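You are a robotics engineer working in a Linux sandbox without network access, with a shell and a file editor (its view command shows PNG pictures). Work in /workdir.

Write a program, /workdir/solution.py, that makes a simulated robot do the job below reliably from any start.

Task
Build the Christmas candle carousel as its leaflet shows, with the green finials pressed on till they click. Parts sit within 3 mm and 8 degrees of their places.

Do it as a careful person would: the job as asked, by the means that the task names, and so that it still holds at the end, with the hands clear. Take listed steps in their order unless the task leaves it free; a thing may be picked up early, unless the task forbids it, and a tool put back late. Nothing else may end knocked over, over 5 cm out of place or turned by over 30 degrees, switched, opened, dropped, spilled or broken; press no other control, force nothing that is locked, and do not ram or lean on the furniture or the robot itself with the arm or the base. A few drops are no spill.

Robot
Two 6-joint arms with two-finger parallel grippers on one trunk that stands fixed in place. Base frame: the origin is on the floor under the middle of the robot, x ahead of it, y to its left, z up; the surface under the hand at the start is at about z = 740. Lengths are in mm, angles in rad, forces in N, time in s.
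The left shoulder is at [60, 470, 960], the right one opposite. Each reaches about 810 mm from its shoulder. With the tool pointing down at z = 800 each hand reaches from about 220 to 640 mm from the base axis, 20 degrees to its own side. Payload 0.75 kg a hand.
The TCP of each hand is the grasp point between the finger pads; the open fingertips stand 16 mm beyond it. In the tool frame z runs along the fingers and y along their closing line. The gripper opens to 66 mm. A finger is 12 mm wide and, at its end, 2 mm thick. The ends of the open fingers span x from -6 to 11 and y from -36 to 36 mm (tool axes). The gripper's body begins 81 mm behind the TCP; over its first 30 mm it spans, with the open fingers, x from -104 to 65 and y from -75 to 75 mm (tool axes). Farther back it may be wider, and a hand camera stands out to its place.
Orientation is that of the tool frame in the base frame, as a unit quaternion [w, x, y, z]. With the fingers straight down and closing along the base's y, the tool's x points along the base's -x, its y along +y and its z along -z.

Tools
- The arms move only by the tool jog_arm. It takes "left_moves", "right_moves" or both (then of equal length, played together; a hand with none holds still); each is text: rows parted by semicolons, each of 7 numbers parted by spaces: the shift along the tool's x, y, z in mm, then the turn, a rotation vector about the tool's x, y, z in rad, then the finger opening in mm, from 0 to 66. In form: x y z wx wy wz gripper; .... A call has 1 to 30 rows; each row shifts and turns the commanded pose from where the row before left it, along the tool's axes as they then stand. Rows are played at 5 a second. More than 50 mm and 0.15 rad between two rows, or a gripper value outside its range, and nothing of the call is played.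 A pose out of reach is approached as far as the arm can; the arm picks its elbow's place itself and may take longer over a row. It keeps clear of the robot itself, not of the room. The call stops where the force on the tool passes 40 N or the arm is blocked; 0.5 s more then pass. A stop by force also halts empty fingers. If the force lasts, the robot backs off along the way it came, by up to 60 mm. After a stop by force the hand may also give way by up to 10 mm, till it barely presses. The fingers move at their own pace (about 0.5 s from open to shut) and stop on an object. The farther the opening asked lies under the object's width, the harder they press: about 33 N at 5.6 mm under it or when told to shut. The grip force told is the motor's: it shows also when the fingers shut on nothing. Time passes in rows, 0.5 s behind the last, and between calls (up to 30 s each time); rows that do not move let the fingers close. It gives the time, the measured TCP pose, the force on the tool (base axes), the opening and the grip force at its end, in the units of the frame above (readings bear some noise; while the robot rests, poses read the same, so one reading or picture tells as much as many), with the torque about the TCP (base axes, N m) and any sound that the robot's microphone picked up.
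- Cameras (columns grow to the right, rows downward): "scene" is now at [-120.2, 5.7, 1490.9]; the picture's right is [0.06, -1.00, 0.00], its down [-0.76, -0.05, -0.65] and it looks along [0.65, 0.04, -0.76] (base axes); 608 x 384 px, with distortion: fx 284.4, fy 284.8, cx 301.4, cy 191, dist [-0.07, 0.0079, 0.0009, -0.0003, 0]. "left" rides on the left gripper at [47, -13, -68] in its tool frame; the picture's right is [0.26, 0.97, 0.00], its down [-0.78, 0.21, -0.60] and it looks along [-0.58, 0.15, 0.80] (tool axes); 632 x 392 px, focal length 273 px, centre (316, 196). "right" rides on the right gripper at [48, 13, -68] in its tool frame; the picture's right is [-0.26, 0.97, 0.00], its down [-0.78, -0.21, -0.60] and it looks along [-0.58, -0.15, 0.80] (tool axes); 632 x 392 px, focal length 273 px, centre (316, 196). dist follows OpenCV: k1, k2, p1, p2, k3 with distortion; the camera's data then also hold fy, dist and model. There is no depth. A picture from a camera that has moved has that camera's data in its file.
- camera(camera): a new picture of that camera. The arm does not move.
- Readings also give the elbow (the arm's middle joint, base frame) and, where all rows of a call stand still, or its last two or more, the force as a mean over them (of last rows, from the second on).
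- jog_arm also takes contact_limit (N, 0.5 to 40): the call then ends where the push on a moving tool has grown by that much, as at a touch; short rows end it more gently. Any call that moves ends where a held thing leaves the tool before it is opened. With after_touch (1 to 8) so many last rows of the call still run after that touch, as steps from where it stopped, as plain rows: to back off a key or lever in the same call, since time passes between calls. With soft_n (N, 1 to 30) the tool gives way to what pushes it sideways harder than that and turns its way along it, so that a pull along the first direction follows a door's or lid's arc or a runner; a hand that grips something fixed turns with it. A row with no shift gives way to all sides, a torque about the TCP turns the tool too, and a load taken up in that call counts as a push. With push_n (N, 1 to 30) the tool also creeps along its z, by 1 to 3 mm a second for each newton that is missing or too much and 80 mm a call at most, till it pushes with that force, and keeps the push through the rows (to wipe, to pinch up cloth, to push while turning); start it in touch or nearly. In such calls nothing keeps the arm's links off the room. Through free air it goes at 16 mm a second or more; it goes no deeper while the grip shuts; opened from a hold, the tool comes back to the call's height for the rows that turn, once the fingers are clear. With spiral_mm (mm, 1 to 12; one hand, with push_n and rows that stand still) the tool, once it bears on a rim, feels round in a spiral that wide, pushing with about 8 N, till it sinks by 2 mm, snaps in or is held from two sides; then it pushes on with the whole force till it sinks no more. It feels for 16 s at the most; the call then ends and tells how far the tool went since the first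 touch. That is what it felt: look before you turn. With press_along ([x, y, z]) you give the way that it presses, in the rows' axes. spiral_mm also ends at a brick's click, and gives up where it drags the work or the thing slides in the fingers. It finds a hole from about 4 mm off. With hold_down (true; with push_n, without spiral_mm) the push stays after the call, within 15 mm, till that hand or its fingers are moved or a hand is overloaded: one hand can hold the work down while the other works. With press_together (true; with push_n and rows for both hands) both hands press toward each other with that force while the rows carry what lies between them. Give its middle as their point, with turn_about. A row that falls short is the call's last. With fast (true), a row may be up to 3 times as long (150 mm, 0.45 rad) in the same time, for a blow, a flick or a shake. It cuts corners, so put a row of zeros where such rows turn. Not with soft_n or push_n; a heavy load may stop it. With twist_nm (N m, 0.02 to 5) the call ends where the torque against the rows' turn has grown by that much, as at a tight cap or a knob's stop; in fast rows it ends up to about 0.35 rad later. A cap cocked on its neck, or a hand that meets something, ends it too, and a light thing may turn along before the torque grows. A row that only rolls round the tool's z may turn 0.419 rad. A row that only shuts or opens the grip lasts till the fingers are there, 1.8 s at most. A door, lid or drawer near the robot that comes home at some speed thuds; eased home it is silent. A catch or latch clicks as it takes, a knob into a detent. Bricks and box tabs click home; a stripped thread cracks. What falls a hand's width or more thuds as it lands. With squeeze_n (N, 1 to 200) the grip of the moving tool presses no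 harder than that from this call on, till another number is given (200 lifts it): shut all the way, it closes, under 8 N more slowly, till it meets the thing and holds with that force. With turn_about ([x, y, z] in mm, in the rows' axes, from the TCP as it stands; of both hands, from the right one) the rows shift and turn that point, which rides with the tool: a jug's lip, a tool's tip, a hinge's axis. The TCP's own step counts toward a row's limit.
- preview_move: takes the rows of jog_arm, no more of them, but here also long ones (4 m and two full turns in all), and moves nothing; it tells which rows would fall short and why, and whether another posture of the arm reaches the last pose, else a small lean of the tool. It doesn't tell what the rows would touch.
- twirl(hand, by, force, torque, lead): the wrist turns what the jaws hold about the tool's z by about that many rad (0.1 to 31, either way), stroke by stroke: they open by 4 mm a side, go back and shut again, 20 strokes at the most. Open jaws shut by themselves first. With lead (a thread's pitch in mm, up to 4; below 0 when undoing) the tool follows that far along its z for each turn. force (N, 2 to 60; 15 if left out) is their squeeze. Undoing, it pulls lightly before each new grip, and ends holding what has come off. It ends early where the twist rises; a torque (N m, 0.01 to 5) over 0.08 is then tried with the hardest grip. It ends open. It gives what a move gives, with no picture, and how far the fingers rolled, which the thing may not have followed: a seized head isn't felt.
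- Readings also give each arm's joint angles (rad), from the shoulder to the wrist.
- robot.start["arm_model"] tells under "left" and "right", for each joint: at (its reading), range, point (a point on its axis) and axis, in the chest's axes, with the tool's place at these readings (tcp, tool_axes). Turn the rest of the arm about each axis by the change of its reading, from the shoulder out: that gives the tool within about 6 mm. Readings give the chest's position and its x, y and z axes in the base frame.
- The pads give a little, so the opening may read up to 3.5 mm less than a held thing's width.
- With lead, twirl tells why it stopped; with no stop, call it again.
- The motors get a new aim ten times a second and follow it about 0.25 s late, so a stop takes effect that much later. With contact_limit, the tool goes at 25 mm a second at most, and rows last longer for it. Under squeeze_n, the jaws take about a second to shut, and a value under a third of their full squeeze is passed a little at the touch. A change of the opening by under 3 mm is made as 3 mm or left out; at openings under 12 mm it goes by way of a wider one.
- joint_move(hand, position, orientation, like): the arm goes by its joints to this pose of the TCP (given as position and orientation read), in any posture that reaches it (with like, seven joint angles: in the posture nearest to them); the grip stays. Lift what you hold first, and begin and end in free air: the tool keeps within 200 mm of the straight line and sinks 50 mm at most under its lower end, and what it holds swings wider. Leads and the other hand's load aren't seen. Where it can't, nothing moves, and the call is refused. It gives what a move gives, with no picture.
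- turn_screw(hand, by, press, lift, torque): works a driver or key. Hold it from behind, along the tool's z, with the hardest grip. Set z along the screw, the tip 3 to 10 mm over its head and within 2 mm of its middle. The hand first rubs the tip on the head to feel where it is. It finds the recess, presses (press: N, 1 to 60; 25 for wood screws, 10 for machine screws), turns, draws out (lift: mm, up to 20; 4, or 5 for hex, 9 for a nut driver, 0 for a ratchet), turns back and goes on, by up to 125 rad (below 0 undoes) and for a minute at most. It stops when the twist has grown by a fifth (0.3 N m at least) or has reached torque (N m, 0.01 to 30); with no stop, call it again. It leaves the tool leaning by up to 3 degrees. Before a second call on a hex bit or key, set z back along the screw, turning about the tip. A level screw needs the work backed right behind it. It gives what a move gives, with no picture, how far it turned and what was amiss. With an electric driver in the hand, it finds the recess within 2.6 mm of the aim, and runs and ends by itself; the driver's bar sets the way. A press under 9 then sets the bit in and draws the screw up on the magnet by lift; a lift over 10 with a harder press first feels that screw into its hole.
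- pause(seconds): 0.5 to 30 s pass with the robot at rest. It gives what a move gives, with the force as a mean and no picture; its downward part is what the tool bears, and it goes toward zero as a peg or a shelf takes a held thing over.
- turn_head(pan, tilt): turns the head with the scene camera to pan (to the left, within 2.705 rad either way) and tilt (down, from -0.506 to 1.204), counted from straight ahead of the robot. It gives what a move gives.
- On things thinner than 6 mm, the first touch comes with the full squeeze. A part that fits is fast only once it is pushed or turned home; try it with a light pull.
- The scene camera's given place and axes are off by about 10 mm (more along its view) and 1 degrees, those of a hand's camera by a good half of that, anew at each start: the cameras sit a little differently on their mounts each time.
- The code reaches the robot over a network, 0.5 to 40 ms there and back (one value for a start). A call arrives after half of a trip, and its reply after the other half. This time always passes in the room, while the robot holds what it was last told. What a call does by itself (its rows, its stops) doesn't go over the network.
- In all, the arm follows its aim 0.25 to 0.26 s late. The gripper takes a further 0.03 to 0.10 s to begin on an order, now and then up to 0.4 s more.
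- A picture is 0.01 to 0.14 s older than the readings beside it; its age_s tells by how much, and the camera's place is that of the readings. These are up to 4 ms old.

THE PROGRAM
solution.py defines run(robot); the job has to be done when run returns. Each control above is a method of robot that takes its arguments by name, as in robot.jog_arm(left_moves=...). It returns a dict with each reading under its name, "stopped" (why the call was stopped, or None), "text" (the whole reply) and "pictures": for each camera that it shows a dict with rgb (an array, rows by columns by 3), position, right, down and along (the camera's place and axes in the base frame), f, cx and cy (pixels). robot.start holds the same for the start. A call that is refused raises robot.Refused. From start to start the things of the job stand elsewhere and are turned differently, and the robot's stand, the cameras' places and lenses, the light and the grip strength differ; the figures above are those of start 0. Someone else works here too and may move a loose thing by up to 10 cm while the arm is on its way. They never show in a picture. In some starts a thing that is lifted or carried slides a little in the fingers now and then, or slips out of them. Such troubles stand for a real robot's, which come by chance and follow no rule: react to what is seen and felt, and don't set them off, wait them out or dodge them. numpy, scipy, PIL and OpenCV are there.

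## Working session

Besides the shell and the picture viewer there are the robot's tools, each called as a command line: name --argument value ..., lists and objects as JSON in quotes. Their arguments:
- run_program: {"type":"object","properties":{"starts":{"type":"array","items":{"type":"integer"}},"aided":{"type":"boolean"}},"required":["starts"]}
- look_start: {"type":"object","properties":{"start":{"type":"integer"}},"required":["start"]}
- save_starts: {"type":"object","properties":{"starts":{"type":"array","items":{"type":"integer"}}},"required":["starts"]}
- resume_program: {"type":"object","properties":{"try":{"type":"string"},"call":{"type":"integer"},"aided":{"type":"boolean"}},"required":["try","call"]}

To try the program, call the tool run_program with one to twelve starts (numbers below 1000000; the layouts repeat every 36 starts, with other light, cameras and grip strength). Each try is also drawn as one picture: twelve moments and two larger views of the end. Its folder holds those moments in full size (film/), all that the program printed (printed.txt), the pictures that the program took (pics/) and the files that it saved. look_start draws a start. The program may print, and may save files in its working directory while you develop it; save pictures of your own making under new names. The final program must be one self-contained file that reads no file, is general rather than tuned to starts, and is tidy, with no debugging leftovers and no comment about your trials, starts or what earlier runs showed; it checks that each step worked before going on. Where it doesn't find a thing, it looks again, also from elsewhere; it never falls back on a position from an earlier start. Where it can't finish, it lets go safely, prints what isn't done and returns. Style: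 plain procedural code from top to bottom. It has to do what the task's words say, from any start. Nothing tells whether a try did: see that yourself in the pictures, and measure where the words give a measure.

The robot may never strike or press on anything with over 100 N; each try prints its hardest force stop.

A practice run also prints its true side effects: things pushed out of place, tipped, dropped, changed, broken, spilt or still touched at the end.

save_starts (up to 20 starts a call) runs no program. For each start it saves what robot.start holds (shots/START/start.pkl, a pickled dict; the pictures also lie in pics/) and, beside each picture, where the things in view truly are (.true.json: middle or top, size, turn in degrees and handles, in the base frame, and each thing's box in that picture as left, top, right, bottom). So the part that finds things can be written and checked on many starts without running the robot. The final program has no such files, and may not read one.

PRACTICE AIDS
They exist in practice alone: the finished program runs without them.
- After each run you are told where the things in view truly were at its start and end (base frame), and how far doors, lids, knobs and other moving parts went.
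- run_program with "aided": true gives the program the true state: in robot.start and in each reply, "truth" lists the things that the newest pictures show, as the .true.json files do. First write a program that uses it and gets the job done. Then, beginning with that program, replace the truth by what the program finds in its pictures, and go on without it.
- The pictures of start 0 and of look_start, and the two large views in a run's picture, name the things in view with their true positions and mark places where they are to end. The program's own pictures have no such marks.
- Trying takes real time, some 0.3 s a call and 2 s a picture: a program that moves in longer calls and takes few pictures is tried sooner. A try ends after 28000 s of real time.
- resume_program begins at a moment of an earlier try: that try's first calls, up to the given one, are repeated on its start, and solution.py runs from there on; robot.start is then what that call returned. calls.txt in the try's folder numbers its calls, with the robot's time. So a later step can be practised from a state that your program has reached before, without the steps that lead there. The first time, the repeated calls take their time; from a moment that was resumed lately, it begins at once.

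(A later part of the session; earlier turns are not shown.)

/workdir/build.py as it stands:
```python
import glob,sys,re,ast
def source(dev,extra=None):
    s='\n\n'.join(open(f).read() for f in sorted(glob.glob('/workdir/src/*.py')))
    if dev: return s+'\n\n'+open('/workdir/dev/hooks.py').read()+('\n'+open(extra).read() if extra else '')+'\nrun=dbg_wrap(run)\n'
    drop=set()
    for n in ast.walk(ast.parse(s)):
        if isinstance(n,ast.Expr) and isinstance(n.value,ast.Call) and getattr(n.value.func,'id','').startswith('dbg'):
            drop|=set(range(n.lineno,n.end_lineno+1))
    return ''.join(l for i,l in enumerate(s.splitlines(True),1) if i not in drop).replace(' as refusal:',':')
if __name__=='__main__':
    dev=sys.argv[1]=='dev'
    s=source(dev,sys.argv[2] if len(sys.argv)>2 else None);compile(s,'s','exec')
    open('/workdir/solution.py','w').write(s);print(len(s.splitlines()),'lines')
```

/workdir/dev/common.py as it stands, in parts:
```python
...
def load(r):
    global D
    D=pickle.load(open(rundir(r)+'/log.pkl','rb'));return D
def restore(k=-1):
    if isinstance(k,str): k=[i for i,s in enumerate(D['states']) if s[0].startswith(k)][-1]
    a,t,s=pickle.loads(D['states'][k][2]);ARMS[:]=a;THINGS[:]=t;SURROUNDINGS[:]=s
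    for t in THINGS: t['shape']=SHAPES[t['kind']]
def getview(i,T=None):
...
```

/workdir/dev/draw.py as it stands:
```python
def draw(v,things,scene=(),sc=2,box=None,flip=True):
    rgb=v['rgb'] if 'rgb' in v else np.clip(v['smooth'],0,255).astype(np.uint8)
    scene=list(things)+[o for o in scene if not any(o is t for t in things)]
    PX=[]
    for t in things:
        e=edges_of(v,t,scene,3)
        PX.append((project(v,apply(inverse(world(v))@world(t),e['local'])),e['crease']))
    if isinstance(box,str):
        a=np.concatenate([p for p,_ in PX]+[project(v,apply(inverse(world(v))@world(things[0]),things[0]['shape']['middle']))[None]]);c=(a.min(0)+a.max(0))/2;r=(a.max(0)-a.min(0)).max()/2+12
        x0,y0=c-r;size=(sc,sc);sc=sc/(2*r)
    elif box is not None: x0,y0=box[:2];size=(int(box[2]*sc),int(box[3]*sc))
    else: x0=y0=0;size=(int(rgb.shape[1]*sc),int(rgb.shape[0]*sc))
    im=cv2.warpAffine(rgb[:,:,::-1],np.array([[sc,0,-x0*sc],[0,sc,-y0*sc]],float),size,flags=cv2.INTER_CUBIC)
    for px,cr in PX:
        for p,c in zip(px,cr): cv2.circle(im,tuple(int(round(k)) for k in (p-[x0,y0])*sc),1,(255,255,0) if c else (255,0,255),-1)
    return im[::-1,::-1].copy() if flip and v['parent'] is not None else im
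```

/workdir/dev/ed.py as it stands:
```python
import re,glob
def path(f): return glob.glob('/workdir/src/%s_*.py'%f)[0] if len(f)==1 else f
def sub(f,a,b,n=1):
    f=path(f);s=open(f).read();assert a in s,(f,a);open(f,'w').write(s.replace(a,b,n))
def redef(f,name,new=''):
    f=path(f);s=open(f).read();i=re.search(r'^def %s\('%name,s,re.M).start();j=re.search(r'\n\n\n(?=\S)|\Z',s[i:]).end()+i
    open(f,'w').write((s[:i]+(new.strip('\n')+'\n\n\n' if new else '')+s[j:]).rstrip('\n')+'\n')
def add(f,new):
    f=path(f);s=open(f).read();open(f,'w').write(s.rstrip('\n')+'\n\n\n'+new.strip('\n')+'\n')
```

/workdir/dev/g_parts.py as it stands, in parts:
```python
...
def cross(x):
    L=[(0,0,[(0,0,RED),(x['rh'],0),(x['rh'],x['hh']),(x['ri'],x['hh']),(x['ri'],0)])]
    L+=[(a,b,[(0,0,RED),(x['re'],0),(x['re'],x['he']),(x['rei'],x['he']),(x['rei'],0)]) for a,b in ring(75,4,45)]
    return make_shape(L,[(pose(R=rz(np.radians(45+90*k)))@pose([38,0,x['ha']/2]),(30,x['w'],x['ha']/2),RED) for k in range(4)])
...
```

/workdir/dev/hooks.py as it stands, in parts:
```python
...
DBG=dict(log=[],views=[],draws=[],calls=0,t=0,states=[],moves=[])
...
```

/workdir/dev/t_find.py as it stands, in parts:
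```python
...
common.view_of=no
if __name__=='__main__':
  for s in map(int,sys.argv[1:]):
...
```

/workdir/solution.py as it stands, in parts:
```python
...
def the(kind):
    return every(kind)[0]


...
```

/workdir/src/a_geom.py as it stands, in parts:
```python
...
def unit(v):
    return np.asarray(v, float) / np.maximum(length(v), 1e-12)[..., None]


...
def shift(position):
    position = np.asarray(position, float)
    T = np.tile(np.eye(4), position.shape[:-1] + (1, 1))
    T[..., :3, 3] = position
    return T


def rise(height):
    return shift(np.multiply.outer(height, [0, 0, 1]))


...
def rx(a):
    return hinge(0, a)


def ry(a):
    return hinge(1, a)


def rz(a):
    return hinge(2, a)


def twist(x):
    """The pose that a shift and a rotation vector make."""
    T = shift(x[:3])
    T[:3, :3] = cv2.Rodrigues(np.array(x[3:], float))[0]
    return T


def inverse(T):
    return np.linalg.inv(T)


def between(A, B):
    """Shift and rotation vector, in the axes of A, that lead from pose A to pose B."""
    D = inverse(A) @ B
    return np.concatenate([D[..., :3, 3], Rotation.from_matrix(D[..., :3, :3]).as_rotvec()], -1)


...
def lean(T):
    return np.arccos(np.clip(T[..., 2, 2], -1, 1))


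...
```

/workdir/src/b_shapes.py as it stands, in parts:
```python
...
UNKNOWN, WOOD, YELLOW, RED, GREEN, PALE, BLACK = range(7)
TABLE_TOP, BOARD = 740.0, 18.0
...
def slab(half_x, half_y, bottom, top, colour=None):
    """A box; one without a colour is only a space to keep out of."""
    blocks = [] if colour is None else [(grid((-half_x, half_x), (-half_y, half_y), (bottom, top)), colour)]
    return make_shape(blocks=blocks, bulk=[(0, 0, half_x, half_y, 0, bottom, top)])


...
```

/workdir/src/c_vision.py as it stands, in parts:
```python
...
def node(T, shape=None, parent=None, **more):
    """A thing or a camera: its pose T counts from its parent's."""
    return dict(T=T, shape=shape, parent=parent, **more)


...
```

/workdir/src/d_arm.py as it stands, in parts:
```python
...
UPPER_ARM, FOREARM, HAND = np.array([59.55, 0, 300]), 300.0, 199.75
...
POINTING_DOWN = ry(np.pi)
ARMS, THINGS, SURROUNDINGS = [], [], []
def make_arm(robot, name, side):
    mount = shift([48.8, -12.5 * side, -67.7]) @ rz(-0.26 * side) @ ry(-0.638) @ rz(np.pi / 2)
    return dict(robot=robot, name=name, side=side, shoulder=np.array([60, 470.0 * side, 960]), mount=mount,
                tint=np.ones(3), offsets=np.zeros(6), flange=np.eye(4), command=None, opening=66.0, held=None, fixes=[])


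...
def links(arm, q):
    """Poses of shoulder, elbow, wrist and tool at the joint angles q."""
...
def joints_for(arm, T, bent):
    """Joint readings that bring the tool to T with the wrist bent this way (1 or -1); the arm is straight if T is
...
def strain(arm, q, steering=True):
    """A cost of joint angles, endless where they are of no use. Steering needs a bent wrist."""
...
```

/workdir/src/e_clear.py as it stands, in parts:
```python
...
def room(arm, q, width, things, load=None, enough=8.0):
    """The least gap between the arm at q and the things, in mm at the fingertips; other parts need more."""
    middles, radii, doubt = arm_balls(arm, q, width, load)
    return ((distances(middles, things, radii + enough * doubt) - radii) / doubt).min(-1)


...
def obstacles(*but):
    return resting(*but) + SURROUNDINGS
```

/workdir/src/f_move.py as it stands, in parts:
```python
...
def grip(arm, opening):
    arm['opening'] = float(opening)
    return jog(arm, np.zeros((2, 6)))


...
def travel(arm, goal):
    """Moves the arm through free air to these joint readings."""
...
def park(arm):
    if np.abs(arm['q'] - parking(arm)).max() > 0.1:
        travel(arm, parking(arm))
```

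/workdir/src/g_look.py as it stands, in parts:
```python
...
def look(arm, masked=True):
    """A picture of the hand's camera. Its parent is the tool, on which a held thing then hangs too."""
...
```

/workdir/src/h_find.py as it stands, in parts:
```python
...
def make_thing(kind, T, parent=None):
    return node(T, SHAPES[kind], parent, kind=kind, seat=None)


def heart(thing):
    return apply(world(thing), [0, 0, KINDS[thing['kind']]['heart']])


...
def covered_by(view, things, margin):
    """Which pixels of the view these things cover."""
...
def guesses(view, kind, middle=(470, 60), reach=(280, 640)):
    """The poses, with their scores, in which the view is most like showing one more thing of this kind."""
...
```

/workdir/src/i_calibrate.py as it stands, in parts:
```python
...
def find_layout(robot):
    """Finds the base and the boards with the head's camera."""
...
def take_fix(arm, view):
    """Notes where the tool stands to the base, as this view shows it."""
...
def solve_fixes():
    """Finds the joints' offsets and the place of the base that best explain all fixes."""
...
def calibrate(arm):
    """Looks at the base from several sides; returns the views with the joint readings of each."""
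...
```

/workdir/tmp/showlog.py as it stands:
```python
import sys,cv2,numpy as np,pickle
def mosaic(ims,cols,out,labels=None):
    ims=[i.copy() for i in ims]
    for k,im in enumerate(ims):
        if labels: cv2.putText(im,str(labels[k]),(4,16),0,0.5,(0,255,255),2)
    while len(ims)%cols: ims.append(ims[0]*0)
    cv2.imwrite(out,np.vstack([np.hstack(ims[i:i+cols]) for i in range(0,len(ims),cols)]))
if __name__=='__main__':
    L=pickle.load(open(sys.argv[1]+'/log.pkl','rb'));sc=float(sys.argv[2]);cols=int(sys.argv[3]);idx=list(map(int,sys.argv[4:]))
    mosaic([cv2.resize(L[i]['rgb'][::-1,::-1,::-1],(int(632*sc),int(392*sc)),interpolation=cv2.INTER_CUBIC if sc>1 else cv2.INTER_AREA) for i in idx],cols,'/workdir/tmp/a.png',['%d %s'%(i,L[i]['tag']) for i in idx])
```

View /workdir/tmp/a.png

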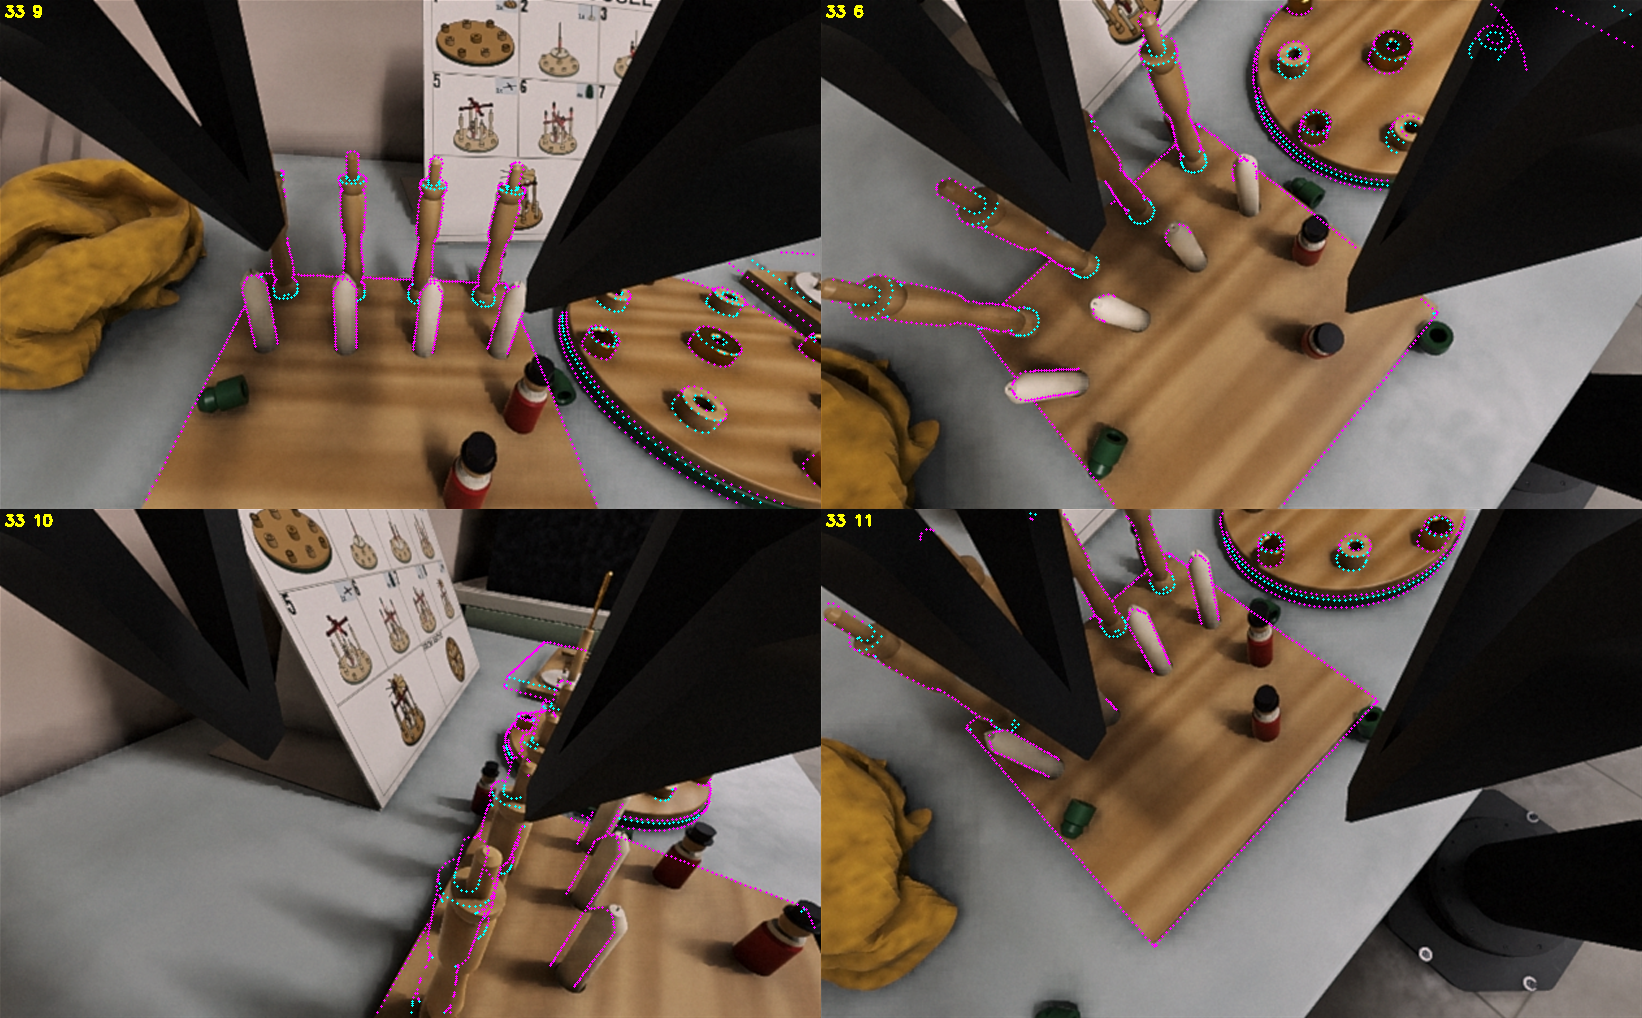

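```bash
cd /workdir && export OMP_NUM_THREADS=1 && cat dev/g_arm2.py | head -40; cat > tmp/e.py <<'E'
import sys;sys.path.insert(0,'/workdir/dev')
from ed import *
redef('d','play_of','''
def joint_lines(arm, q):
    """A point on each joint's axis, and the axes."""
    shoulder, elbow, wrist, tool = (T[:3] for T in links(arm, q))
    return (np.array([shoulder[:, 3]] * 2 + [elbow[:, 3]] + [wrist[:, 3]] * 3),
            np.array([(0, 0, 1), shoulder[:, 1], elbow[:, 1], elbow[:, 2], wrist[:, 1], tool[:, 2]]))


def levers(arm, q):
    """How far the TCP moves for a turn of each joint."""
    places, axes = joint_lines(arm, q)
    return np.cross(axes, links(arm, q)[3][:3, 3] - places)


def play_of(arm, q):
    """How far each joint's command lies off its reading under the arm's weight, and the friction's share to
    either side of that."""
    places, axes = joint_lines(arm, q)
    torque = np.zeros(6)
    for mass, middle, joints in ((0.8, places[3] + 90 * axes[5], 6), (0.75, (places[2] + places[3]) / 2, 3),
                                 (0.8, 0.3 * places[1] + 0.7 * places[2], 2)):
        torque[:joints] += (np.cross(middle - places[:joints], [0, 0, -0.00981 * mass]) * axes[:joints]).sum(1)
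    sag = [0, -4.3, 0, 0, -0.3, 0] - torque * [0, 2.85, 1.45, 13, 6, 0]
    friction = [2.3, 10.2, 4.0, 2.1, 2.8, 1.8] + np.abs(torque) * [0, 1.4, 0, 0, 0, 0]
    return sag / 1000, friction / 1000
''')
redef('f','hear','''
def hear(reply):
    """Notes the readings of a reply. The position reads finer than the joints, so it corrects them."""
    for arm in ARMS:
        name, mirror = arm['name'], -arm['side']
        q = np.array(reply[name + '_joint angles'])[[0, 1, 3, 4, 5, 6]] * [mirror, 1, 1, mirror, 1, mirror]
        q += (reply[name + '_position'] - links(arm, q)[3][:3, 3]) @ np.linalg.pinv(levers(arm, q))
        arm.update(q=q, width=reply[name + '_gripper_width'], force=np.array(reply[name + '_contact_force']))
    return reply
''')
E
python3 tmp/e.py
cat > dev/x_post.py <<'E'
def run(robot):
    ARMS[:]=[make_arm(robot,'left',1),make_arm(robot,'right',-1)]
    hear(robot.start)
    find_layout(robot)
    b=heart(the('base'))
    SURROUNDINGS[-1]=node(shift([b[0]+150,b[1],TABLE_TOP])@ry(0.2)@shift([100,0,0]),slab(100,900,0,400))
    SURROUNDINGS.append(node(the('rack')['T'],slab(125,130,0,140)))
    SURROUNDINGS.append(node(the('board')['T'],slab(160,150,0,180)))
    rng=np.random.default_rng(1);DBG['post']=[]
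    for arm in ARMS:
        calibrate(arm);b=heart(the('base'));n=0;eye=arm['mount'][:3,3];ray=unit(np.array([0,0,55])-eye)
        for k in range(6000):
            T=shift(b+rng.normal(0,20,3))@rz(rng.uniform(-4,4))@ry(-rng.uniform(-.7,.95))@rx(rng.uniform(-.7,.7))@POINTING_DOWN@shift(-eye-ray*rng.uniform(170,400))
            q=joints_for(arm,T,rng.choice([1,1,-1]))
            if strain(arm,q,False)<1.2 and abs(q[3])<1.9 and abs(q[5])<2.6 and room(arm,q,66,obstacles(),None,14)>10:
                q0=arm['q']
                try: travel(arm,q)
                except Trouble: continue
                grip(arm,66);m=len(arm['fixes']);take_fix(arm,look(arm));n+=1
                if len(arm['fixes'])>m: DBG['post'].append((arm['name'],m,q0))
                if n%6==0: solve_fixes()
                if n==48: break
        park(arm)
E
python3 build.py dev dev/x_post.py
```

```text
from common import *
import kin
exec(open('/workdir/tmp/mot0.py').read().split('def lead')[0].replace('chain(','kin.chain('))
D=[d for d in pickle.load(open('basecams.pkl','rb')) if d[0]=='left']
B0=pose([492,110,740],rz(np.radians(3)))
C0=pose([48.6,-12,-67.2],turn(turn_vector(np.array([[0.257,0.966,0],[-0.776,0.206,-0.596],[-0.576,0.153,0.803]]).T)))
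names=['off%d'%i for i in range(6)]+['comp%d'%i for i in range(6)]+['cam%d'%i for i in range(6)]+['base%d'%i for i in range(6)]+['scale']+['gb%d'%i for i in range(6)]+['db%d'%i for i in range(6)]+['gain%d'%i for i in range(6)]+['L%d_%d'%(j,i) for j in range(5) for i in range(6)]+['sin%d'%i for i in range(6)]+['cos%d'%i for i in range(6)]
sig=np.r_[[.04]*6,.01,.005,.005,.05,.05,.05,[10]*3,[.02]*3,50,50,20,.03,.03,.2,.05,[.02]*12,[.03]*6,([10]*3+[.03]*3)*5,[.03]*12]
G=[gravity('left',d[1]) for d in D]
def pred(x,q,dq,t):
    q=q+x[:6]+x[6:12]*t+x[25:31]*np.tanh(t/0.05)+x[31:37]*np.sign(dq)+x[37:43]*q+x[73:79]*np.sin(q)+x[79:85]*np.cos(q)
    E=[twist(x[43+6*j:49+6*j]) for j in range(5)]
    return pose([60,470,960],rz(q[0]))@E[0]@pose(R=ry(q[1]))@pose([59.55,0,300])@E[1]@pose(R=ry(q[2]))@pose([0,0,300])@E[2]@pose(R=rz(q[3]))@E[3]@pose(R=ry(q[4]))@pose([0,0,199.75])@E[4]@pose(R=rz(q[5]))@C0@twist(x[12:18])
def errs(x):
    B=B0@twist(x[18:24]);out=[];ql=D[0][1]
    for (h,q,T,sh),t in zip(D,G):
        M=inverse(T)@B0;M[:3,3]*=1+x[24]
        out.append(between(B,pred(x,q,q-ql,t)@M));ql=q
    return np.array(out)
def solve(use):
    def full(y): x=np.zeros(len(sig));x[use]=y*sig[use];return x
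    r=least_squares(lambda y:np.r_[(errs(full(y))/[.7,.7,.7,.002,.002,.002]).ravel(),y],np.zeros(len(use)),max_nfev=5);return r.cost,full(r.x)
use=[names.index(n) for n in 'off0 off1 off2 off3 off4 off5 cam0 cam1 cam2 cam3 cam4 cam5 base0 base1 base5 scale'.split()]
for k in range(6):
    c,x=solve(use);print(round(c),errs(x).std(0)*[1,1,1,1e3,1e3,1e3],{names[i]:round(float(x[i]),4) for i in use} if k in(2,5) else '')
    R=sorted((solve(use+[i])[0],names[i]) for i in range(len(sig)) if i not in use);print('  ',[(round(a),b) for a,b in R[:4]]);use.append(names.index(R[0][1]))
1288 lines
```

run_program --starts '[33,2,14]'

```text
start 33: the program ran to its end; ended at 5 s after 4 calls; force stops 0; side effects: none; picture: runs/013_start33/film.png
truly, at the start (base frame, mm): turned pillar middle [586.0, 386.0, 811.0], turned -90.0 degrees; carousel candle middle [532.0, 386.0, 782.0], turned -90.0 degrees; turned pillar middle [586.0, 332.0, 811.0], turned -90.0 degrees; carousel candle middle [532.0, 332.0, 782.0], turned -90.0 degrees; turned pillar middle [586.0, 278.0, 811.0], turned -90.0 degrees; carousel candle middle [532.0, 278.0, 782.0], turned -90.0 degrees; turned pillar middle [586.0, 224.0, 811.0], turned -90.0 degrees; carousel candle middle [532.0, 224.0, 782.0], turned -90.0 degrees; carol singer middle [623.0, 208.0, 765.0], turned 142.0 degrees; carol singer middle [438.0, 265.0, 783.0], turned -128.0 degrees; carol singer middle [480.0, 224.0, 783.0], turned -78.0 degrees; carousel platform middle [597.0, -136.0, 831.0], turned -91.0 degrees; red top cross middle [427.0, -154.0, 769.0], turned -91.0 degrees; wooden rotor middle [561.0, -274.0, 776.0], turned -91.0 degrees; green finial middle [411.0, 486.0, 748.0], turned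 99.0 degrees; green finial middle [513.0, 184.0, 748.0], turned -82.0 degrees
truly, at the end (base frame, mm): turned pillar middle [586.0, 386.0, 811.0], turned -90.0 degrees; carousel candle middle [532.0, 386.0, 782.0], turned -90.0 degrees; turned pillar middle [586.0, 332.0, 811.0], turned -90.0 degrees; carousel candle middle [532.0, 332.0, 782.0], turned -90.0 degrees; turned pillar middle [586.0, 278.0, 811.0], turned -90.0 degrees; carousel candle middle [532.0, 278.0, 782.0], turned -90.0 degrees; turned pillar middle [586.0, 224.0, 811.0], turned -90.0 degrees; carousel candle middle [532.0, 224.0, 782.0], turned -90.0 degrees; carol singer middle [623.0, 208.0, 765.0], turned 142.0 degrees; carol singer middle [438.0, 265.0, 783.0], turned -128.0 degrees; carol singer middle [480.0, 224.0, 783.0], turned -78.0 degrees; carousel platform middle [597.0, -136.0, 831.0], turned -91.0 degrees; red top cross middle [427.0, -154.0, 769.0], turned -91.0 degrees; wooden rotor middle [561.0, -274.0, 776.0], turned -91.0 degrees; green finial middle [411.0, 486.0, 748.0], turned 99.0 degrees; green finial middle [513.0, 184.0, 748.0], turned -82.0 degrees
)
                     ~~~~~~~~~~~^^^^^^^^^^^^^^^^^^^^^^^^^^^
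  File "solution.py", line 882, in standing_on
    lowest = -6.5 if kind == 'platform' else (height * T[2, 2] - radius * np.sin(lean(T))).min()
                                             ~~~~~~~~~~~~~~~~~~~~~~~~~~~~~~~~~~~~~~~~~~~~~~~~~^^
    return umr_minimum(a, axis, None, out, keepdims, initial, where)
ValueError: zero-size array to reduction operation minimum which has no identity

[c4 v0] END calls 4 robot s 5.00 real 4.86 cpu 0.48

start 2: the program ran to its end; ended at 5 s after 4 calls; force stops 0; side effects: none; picture: runs/013_start2/film.png
truly, at the start (base frame, mm): turned pillar middle [613.0, 376.0, 811.0], turned -91.0 degrees; carousel candle middle [559.0, 377.0, 782.0], turned -91.0 degrees; turned pillar middle [612.0, 322.0, 811.0], turned -91.0 degrees; carousel candle middle [558.0, 323.0, 782.0], turned -91.0 degrees; turned pillar middle [611.0, 268.0, 811.0], turned -91.0 degrees; carousel candle middle [558.0, 269.0, 782.0], turned -91.0 degrees; turned pillar middle [611.0, 214.0, 811.0], turned -91.0 degrees; carousel candle middle [557.0, 215.0, 782.0], turned -91.0 degrees; carol singer middle [386.0, 306.0, 749.0], turned -78.0 degrees; carol singer middle [587.0, 440.0, 749.0], turned -173.0 degrees; carol singer middle [412.0, 212.0, 765.0], turned 54.0 degrees; carousel platform middle [571.0, -149.0, 831.0], turned -88.0 degrees; red top cross middle [401.0, -175.0, 769.0], turned -88.0 degrees; wooden rotor middle [589.0, -350.0, 776.0], turned -169.0 degrees; green finial middle [410.0, 369.0, 748.0], turned 114.0 degrees; green finial middle [541.0, 428.0, 752.0], turned 154.0 degrees
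truly, at the end (base frame, mm): turned pillar middle [613.0, 376.0, 811.0], turned -91.0 degrees; carousel candle middle [559.0, 377.0, 782.0], turned -91.0 degrees; turned pillar middle [612.0, 322.0, 811.0], turned -91.0 degrees; carousel candle middle [558.0, 323.0, 782.0], turned -91.0 degrees; turned pillar middle [611.0, 268.0, 811.0], turned -91.0 degrees; carousel candle middle [558.0, 269.0, 782.0], turned -91.0 degrees; turned pillar middle [611.0, 214.0, 811.0], turned -91.0 degrees; carousel candle middle [557.0, 215.0, 782.0], turned -91.0 degrees; carol singer middle [386.0, 306.0, 749.0], turned -78.0 degrees; carol singer middle [587.0, 440.0, 749.0], turned -173.0 degrees; carol singer middle [412.0, 212.0, 765.0], turned 54.0 degrees; carousel platform middle [571.0, -149.0, 831.0], turned -88.0 degrees; red top cross middle [401.0, -175.0, 769.0], turned -88.0 degrees; wooden rotor middle [589.0, -350.0, 776.0], turned -169.0 degrees; green finial middle [410.0, 369.0, 748.0], turned 114.0 degrees; green finial middle [541.0, 428.0, 752.0], turned 154.0 degrees
)
                     ~~~~~~~~~~~^^^^^^^^^^^^^^^^^^^^^^^^^^^
  File "solution.py", line 882, in standing_on
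    lowest = -6.5 if kind == 'platform' else (height * T[2, 2] - radius * np.sin(lean(T))).min()
                                             ~~~~~~~~~~~~~~~~~~~~~~~~~~~~~~~~~~~~~~~~~~~~~~~~~^^
    return umr_minimum(a, axis, None, out, keepdims, initial, where)
ValueError: zero-size array to reduction operation minimum which has no identity

[c4 v0] END calls 4 robot s 5.20 real 5.05 cpu 0.44

start 14: the program ran to its end; ended at 5 s after 4 calls; force stops 0; side effects: none; picture: runs/013_start14/film.png
truly, at the start (base frame, mm): turned pillar middle [486.0, 336.0, 811.0], turned -90.0 degrees; carousel candle middle [432.0, 336.0, 782.0], turned -90.0 degrees; turned pillar middle [486.0, 282.0, 811.0], turned -90.0 degrees; carousel candle middle [432.0, 282.0, 782.0], turned -90.0 degrees; turned pillar middle [486.0, 228.0, 811.0], turned -90.0 degrees; carousel candle middle [432.0, 228.0, 782.0], turned -90.0 degrees; turned pillar middle [486.0, 174.0, 811.0], turned -90.0 degrees; carousel candle middle [432.0, 174.0, 782.0], turned -90.0 degrees; carol singer middle [391.0, 116.0, 759.0], turned 40.0 degrees; carol singer middle [400.0, 237.0, 783.0], turned -3.0 degrees; carol singer middle [371.0, 300.0, 783.0], turned 167.0 degrees; carousel platform middle [492.0, -213.0, 831.0], turned -81.0 degrees; red top cross middle [294.0, -254.0, 769.0], turned 22.0 degrees; wooden rotor middle [423.0, -419.0, 776.0], turned -81.0 degrees; green finial middle [372.0, 373.0, 748.0], turned 87.0 degrees; green finial middle [342.0, 250.0, 766.0], turned 35.0 degrees
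truly, at the end (base frame, mm): turned pillar middle [486.0, 336.0, 811.0], turned -90.0 degrees; carousel candle middle [432.0, 336.0, 782.0], turned -90.0 degrees; turned pillar middle [486.0, 282.0, 811.0], turned -90.0 degrees; carousel candle middle [432.0, 282.0, 782.0], turned -90.0 degrees; turned pillar middle [486.0, 228.0, 811.0], turned -90.0 degrees; carousel candle middle [432.0, 228.0, 782.0], turned -90.0 degrees; turned pillar middle [486.0, 174.0, 811.0], turned -90.0 degrees; carousel candle middle [432.0, 174.0, 782.0], turned -90.0 degrees; carol singer middle [391.0, 116.0, 759.0], turned 40.0 degrees; carol singer middle [400.0, 237.0, 783.0], turned -3.0 degrees; carol singer middle [371.0, 300.0, 783.0], turned 167.0 degrees; carousel platform middle [492.0, -213.0, 831.0], turned -81.0 degrees; red top cross middle [294.0, -254.0, 769.0], turned 22.0 degrees; wooden rotor middle [423.0, -419.0, 776.0], turned -81.0 degrees; green finial middle [372.0, 373.0, 748.0], turned 87.0 degrees; green finial middle [342.0, 250.0, 766.0], turned 35.0 degrees
)
                     ~~~~~~~~~~~^^^^^^^^^^^^^^^^^^^^^^^^^^^
  File "solution.py", line 882, in standing_on
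    lowest = -6.5 if kind == 'platform' else (height * T[2, 2] - radius * np.sin(lean(T))).min()
                                             ~~~~~~~~~~~~~~~~~~~~~~~~~~~~~~~~~~~~~~~~~~~~~~~~~^^
    return umr_minimum(a, axis, None, out, keepdims, initial, where)
ValueError: zero-size array to reduction operation minimum which has no identity

[c4 v0] END calls 4 robot s 4.90 real 4.57 cpu 0.42
```

```bash
cd /workdir && export OMP_NUM_THREADS=1 && python3 - <<'E'
import sys;sys.path.insert(0,'/workdir/dev')
from ed import *
sub('h',"np.sin(lean(T))).min()","np.sin(lean(T))).min(initial=0)")
from common import *
load('11_20');v=getview(0);SURROUNDINGS[:]=[node(shift([560, 0, TABLE_TOP]), slab(400, 900, -40, 0, PALE))]
t0=time.time()
for kind in ('board', 'base', 'rack'):
    unused = dict(v, free=v['free'] & ~covered_by(v, THINGS, 0))
    for score, T in guesses(unused, kind)[:1]: print(kind,score,T[:3,3],time.time()-t0);THINGS.append(make_thing(kind,T))
E
python3 build.py dev dev/x_post.py
```

```text
board 0.539874407669876 [ 444.93 -182.82  740.  ] 3.122445821762085
base 0.696867573612915 [475.36 104.2  740.  ] 4.128505706787109
rack 0.7187119703991696 [437.23 355.65 740.  ] 5.00321626663208
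1288 lines
```

run_program --starts '[33,2,14]'

```text
start 33: the program ran to its end; ended at 377 s after 351 calls; force stops 0; side effects: none; picture: runs/014_start33/film.png
truly, at the start (base frame, mm): turned pillar middle [586.0, 386.0, 811.0], turned -90.0 degrees; carousel candle middle [532.0, 386.0, 782.0], turned -90.0 degrees; turned pillar middle [586.0, 332.0, 811.0], turned -90.0 degrees; carousel candle middle [532.0, 332.0, 782.0], turned -90.0 degrees; turned pillar middle [586.0, 278.0, 811.0], turned -90.0 degrees; carousel candle middle [532.0, 278.0, 782.0], turned -90.0 degrees; turned pillar middle [586.0, 224.0, 811.0], turned -90.0 degrees; carousel candle middle [532.0, 224.0, 782.0], turned -90.0 degrees; carol singer middle [623.0, 208.0, 765.0], turned 142.0 degrees; carol singer middle [438.0, 265.0, 783.0], turned -128.0 degrees; carol singer middle [480.0, 224.0, 783.0], turned -78.0 degrees; carousel platform middle [597.0, -136.0, 831.0], turned -91.0 degrees; red top cross middle [427.0, -154.0, 769.0], turned -91.0 degrees; wooden rotor middle [561.0, -274.0, 776.0], turned -91.0 degrees; green finial middle [411.0, 486.0, 748.0], turned 99.0 degrees; green finial middle [513.0, 184.0, 748.0], turned -82.0 degrees
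truly, at the end (base frame, mm): turned pillar middle [586.0, 386.0, 811.0], turned -90.0 degrees; carousel candle middle [532.0, 386.0, 782.0], turned -90.0 degrees; turned pillar middle [586.0, 332.0, 811.0], turned -90.0 degrees; carousel candle middle [532.0, 332.0, 782.0], turned -90.0 degrees; turned pillar middle [586.0, 278.0, 811.0], turned -90.0 degrees; carousel candle middle [532.0, 278.0, 782.0], turned -90.0 degrees; turned pillar middle [586.0, 224.0, 811.0], turned -90.0 degrees; carousel candle middle [532.0, 224.0, 782.0], turned -90.0 degrees; carol singer middle [623.0, 208.0, 765.0], turned 142.0 degrees; carol singer middle [438.0, 265.0, 783.0], turned -128.0 degrees; carol singer middle [480.0, 224.0, 783.0], turned -78.0 degrees; carousel platform middle [597.0, -136.0, 831.0], turned -91.0 degrees; red top cross middle [427.0, -154.0, 769.0], turned -91.0 degrees; wooden rotor middle [561.0, -274.0, 776.0], turned -91.0 degrees; green finial middle [411.0, 486.0, 748.0], turned 99.0 degrees; green finial middle [513.0, 184.0, 748.0], turned -82.0 degrees
[c351 v110] END calls 351 robot s 377.40 real 370.95 cpu 28.75

start 2: the program ran to its end; ended at 376 s after 343 calls; force stops 0; side effects: none; picture: runs/014_start2/film.png
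truly, at the start (base frame, mm): turned pillar middle [613.0, 376.0, 811.0], turned -91.0 degrees; carousel candle middle [559.0, 377.0, 782.0], turned -91.0 degrees; turned pillar middle [612.0, 322.0, 811.0], turned -91.0 degrees; carousel candle middle [558.0, 323.0, 782.0], turned -91.0 degrees; turned pillar middle [611.0, 268.0, 811.0], turned -91.0 degrees; carousel candle middle [558.0, 269.0, 782.0], turned -91.0 degrees; turned pillar middle [611.0, 214.0, 811.0], turned -91.0 degrees; carousel candle middle [557.0, 215.0, 782.0], turned -91.0 degrees; carol singer middle [386.0, 306.0, 749.0], turned -78.0 degrees; carol singer middle [587.0, 440.0, 749.0], turned -173.0 degrees; carol singer middle [412.0, 212.0, 765.0], turned 54.0 degrees; carousel platform middle [571.0, -149.0, 831.0], turned -88.0 degrees; red top cross middle [401.0, -175.0, 769.0], turned -88.0 degrees; wooden rotor middle [589.0, -350.0, 776.0], turned -169.0 degrees; green finial middle [410.0, 369.0, 748.0], turned 114.0 degrees; green finial middle [541.0, 428.0, 752.0], turned 154.0 degrees
truly, at the end (base frame, mm): turned pillar middle [613.0, 376.0, 811.0], turned -91.0 degrees; carousel candle middle [559.0, 377.0, 782.0], turned -91.0 degrees; turned pillar middle [612.0, 322.0, 811.0], turned -91.0 degrees; carousel candle middle [558.0, 323.0, 782.0], turned -91.0 degrees; turned pillar middle [611.0, 268.0, 811.0], turned -91.0 degrees; carousel candle middle [558.0, 269.0, 782.0], turned -91.0 degrees; turned pillar middle [611.0, 214.0, 811.0], turned -91.0 degrees; carousel candle middle [557.0, 215.0, 782.0], turned -91.0 degrees; carol singer middle [386.0, 306.0, 749.0], turned -78.0 degrees; carol singer middle [587.0, 440.0, 749.0], turned -173.0 degrees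; carol singer middle [412.0, 212.0, 765.0], turned 54.0 degrees; carousel platform middle [571.0, -149.0, 831.0], turned -88.0 degrees; red top cross middle [401.0, -175.0, 769.0], turned -88.0 degrees; wooden rotor middle [589.0, -350.0, 776.0], turned -169.0 degrees; green finial middle [410.0, 369.0, 748.0], turned 114.0 degrees; green finial middle [541.0, 428.0, 752.0], turned 154.0 degrees
[c343 v110] END calls 343 robot s 375.90 real 371.93 cpu 29.19

start 14: the program ran to its end; ended at 360 s after 345 calls; force stops 0; side effects: none; picture: runs/014_start14/film.png
truly, at the start (base frame, mm): turned pillar middle [486.0, 336.0, 811.0], turned -90.0 degrees; carousel candle middle [432.0, 336.0, 782.0], turned -90.0 degrees; turned pillar middle [486.0, 282.0, 811.0], turned -90.0 degrees; carousel candle middle [432.0, 282.0, 782.0], turned -90.0 degrees; turned pillar middle [486.0, 228.0, 811.0], turned -90.0 degrees; carousel candle middle [432.0, 228.0, 782.0], turned -90.0 degrees; turned pillar middle [486.0, 174.0, 811.0], turned -90.0 degrees; carousel candle middle [432.0, 174.0, 782.0], turned -90.0 degrees; carol singer middle [391.0, 116.0, 759.0], turned 40.0 degrees; carol singer middle [400.0, 237.0, 783.0], turned -3.0 degrees; carol singer middle [371.0, 300.0, 783.0], turned 167.0 degrees; carousel platform middle [492.0, -213.0, 831.0], turned -81.0 degrees; red top cross middle [294.0, -254.0, 769.0], turned 22.0 degrees; wooden rotor middle [423.0, -419.0, 776.0], turned -81.0 degrees; green finial middle [372.0, 373.0, 748.0], turned 87.0 degrees; green finial middle [342.0, 250.0, 766.0], turned 35.0 degrees
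truly, at the end (base frame, mm): turned pillar middle [486.0, 336.0, 811.0], turned -90.0 degrees; carousel candle middle [432.0, 336.0, 782.0], turned -90.0 degrees; turned pillar middle [486.0, 282.0, 811.0], turned -90.0 degrees; carousel candle middle [432.0, 282.0, 782.0], turned -90.0 degrees; turned pillar middle [486.0, 228.0, 811.0], turned -90.0 degrees; carousel candle middle [432.0, 228.0, 782.0], turned -90.0 degrees; turned pillar middle [486.0, 174.0, 811.0], turned -90.0 degrees; carousel candle middle [432.0, 174.0, 782.0], turned -90.0 degrees; carol singer middle [391.0, 116.0, 759.0], turned 40.0 degrees; carol singer middle [400.0, 237.0, 783.0], turned -3.0 degrees; carol singer middle [371.0, 300.0, 783.0], turned 167.0 degrees; carousel platform middle [492.0, -213.0, 831.0], turned -81.0 degrees; red top cross middle [294.0, -254.0, 769.0], turned 22.0 degrees; wooden rotor middle [423.0, -419.0, 776.0], turned -81.0 degrees; green finial middle [372.0, 373.0, 748.0], turned 87.0 degrees; green finial middle [342.0, 250.0, 766.0], turned 35.0 degrees
[c345 v110] END calls 345 robot s 359.90 real 363.86 cpu 28.75
```

```bash
cd /workdir && export OMP_NUM_THREADS=1 && cat > dev/g_arm3.py <<'E'
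from common import *
names=['off%d'%i for i in range(6)]+['comp%d'%i for i in range(6)]+['cam%d'%i for i in range(6)]+['base%d'%i for i in range(6)]+['scale']+['gb%d'%i for i in range(6)]+['db%d'%i for i in range(6)]+['gain%d'%i for i in range(6)]+['L%d_%d'%(j,i) for j in range(5) for i in range(6)]+['sin%d'%i for i in range(6)]+['cos%d'%i for i in range(6)]
sig=np.r_[[.04]*6,.01,.005,.005,.05,.05,.2,[3]*3,[.01]*3,20,20,20,.03,.03,.2,.05,[.02]*12,[.03]*6,([10]*3+[.03]*3)*5,[.03]*12]
def grav(arm,q):
    places, axes = joint_lines(arm, q);torque=np.zeros(6);x=links(arm,q)[3][:3,0]
    for mass, middle, joints in ((0.8, places[3] + 90 * axes[5]-5*x, 6), (0.75, (places[2] + places[3]) / 2, 3),(0.8, 0.3 * places[1] + 0.7 * places[2], 2)):
        torque[:joints] += (np.cross(middle - places[:joints], [0, 0, -0.00981 * mass]) * axes[:joints]).sum(1)
    return torque
S=[]
for r in('14_33','14_2','14_14'):
    D=load(r);restore()
    for arm in ARMS:
        P=[p for p in D['post'] if p[0]==arm['name']]
        q,seen,w=map(np.array,zip(*[arm['fixes'][p[1]] for p in P]))
        S.append(dict(arm=arm,q=q,seen=seen,w=w,dq=q-np.array([p[2] for p in P]),t=np.array([grav(arm,a) for a in q]),B=the('base')['T']))
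def errs(s,x):
    q=s['q'];q=(q+x[:6]+x[6:12]*s['t']+x[25:31]*np.tanh(s['t']/[1,1,.05,.03,.03,.003])+x[31:37]*np.sign(s['dq'])+x[37:43]*q+x[73:79]*np.sin(q)+x[79:85]*np.cos(q)).T
    E=[twist(x[43+6*j:49+6*j]) for j in range(5)]
    T=shift(s['arm']['shoulder'])@rz(q[0])@E[0]@ry(q[1])@shift(UPPER_ARM)@E[1]@ry(q[2])@rise(300)@E[2]@rz(q[3])@E[3]@ry(q[4])@rise(HAND)@E[4]@rz(q[5])@twist(x[12:18])
    M=s['seen']@s['arm']['mount'];M[:,:3,3]*=1+x[24]
    return between(s['B']@twist(x[18:24])@M@inverse(s['arm']['mount']),T)
def solve(s,use):
    def full(y): x=np.zeros(len(sig));x[use]=y*sig[use];return x
    r=least_squares(lambda y:np.r_[(s['w']@errs(s,full(y))[...,None]).ravel(),y],np.zeros(len(use)),max_nfev=4)
    return (2*(np.sqrt(1+r.fun**2/4)-1)*2).sum(),full(r.x)
if __name__=='__main__':
  use=[names.index(n) for n in 'off0 off1 off2 off3 off4 off5 cam0 cam1 cam2 cam3 cam4 cam5 base0 base1 base5'.split()]
  print([len(s['q']) for s in S])
  for k in range(7):
    X=[solve(s,use) for s in S];print([round(c) for c,x in X],np.concatenate([errs(s,x) for s,(c,x) in zip(S,X)]).std(0)*[1,1,1,1e3,1e3,1e3])
    R=sorted((sum(solve(s,use+[i])[0] for s in S),names[i]) for i in range(len(sig)) if i not in use);print('  ',[(round(a),b) for a,b in R[:5]]);use.append(names.index(R[0][1]))
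  for i in use[:-1]: print(names[i],np.array([x[i] for c,x in X])*(1e3 if sig[i]<1 else 1))
E
time python3 dev/g_arm3.py
```

```text
[48, 48, 48, 48, 48, 48]
[51, 61, 51, 62, 30, 33] [0.81 0.65 0.41 2.31 2.88 1.31]
   [(195, 'base4'), (216, 'L3_1'), (216, 'L4_1'), (243, 'base3'), (245, 'L4_3')]
[36, 38, 42, 30, 30, 18] [0.65 0.51 0.32 1.85 2.5  1.29]
   [(137, 'base2'), (138, 'L0_2'), (142, 'base3'), (175, 'comp3'), (177, 'L2_0')]
[35, 18, 21, 19, 26, 18] [0.56 0.39 0.3  1.67 2.44 1.07]
   [(120, 'base3'), (124, 'comp3'), (127, 'sin3'), (128, 'gb3'), (129, 'gain3')]
[22, 17, 21, 19, 24, 18] [0.53 0.38 0.27 1.6  2.18 1.05]
   [(118, 'L2_3'), (118, 'gain4'), (118, 'L3_3'), (118, 'cos4'), (118, 'sin4')]
[22, 16, 21, 19, 23, 18] [0.53 0.37 0.27 1.59 2.17 1.04]
   [(116, 'cos4'), (116, 'gain4'), (116, 'L3_3'), (116, 'sin4'), (116, 'L1_3')]
[21, 15, 21, 19, 23, 18] [0.53 0.38 0.27 1.58 2.17 1.04]
   [(114, 'L3_3'), (114, 'L2_2'), (114, 'L3_2'), (115, 'sin3'), (115, 'comp3')]
[21, 15, 21, 18, 22, 17] [0.53 0.38 0.27 1.57 2.17 1.04]
   [(113, 'L3_2'), (113, 'L2_2'), (113, 'comp3'), (113, 'gb3'), (113, 'sin3')]
off0 [ -6.4  -11.83   1.84   0.29   8.66   0.98]
off1 [-4.4  -8.31 -8.8   5.55 -2.48  2.36]
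off2 [ 4.72 -3.57  5.18  6.26 -0.28  3.19]
off3 [ 52.96  75.09 -13.19 -12.9  -18.7    3.58]
off4 [21.35  0.82 17.08 16.26 48.19 12.42]
off5 [  8.55  37.74  33.93 -51.14  -7.39 -14.79]
cam0 [0.74 0.83 0.8  0.84 0.94 1.02]
cam1 [ 0.23 -0.05  0.17 -0.55  0.1   0.04]
cam2 [ 1.2   1.37  0.89 -0.31  1.41  0.91]
cam3 [  4.14  -7.03   3.8  -13.2   -1.72  -3.5 ]
cam4 [ 2.49 -2.34  2.17  7.61  0.32  1.55]
cam5 [ 0.53  2.36  2.12 -3.2  -0.46 -0.92]
base0 [ 2.15 -2.24  0.07 -1.26 -2.63 -0.3 ]
base1 [ 1.28  3.48 -0.89 -1.4  -2.43 -0.91]
base5 [12.58 11.79 -7.33 -7.46 -6.11 -5.2 ]
base4 [-0.41 -9.31 -7.08  8.56 -1.96  4.72]
base2 [ 4.34  4.16  4.27 -2.15  3.92 -0.07]
base3 [-8.09 -3.6   0.39  2.65 -3.76  1.51]
L2_3 [-0.97  1.03  0.28  0.23  0.1  -0.47]
cos4 [-0.6  -2.18  0.1  -0.46 -0.27  0.38]
L3_3 [ 0.46 -0.01  0.27 -0.74  1.3   0.46]
real	1m12.533s
user	1m12.385s
sys	0m0.082s
```

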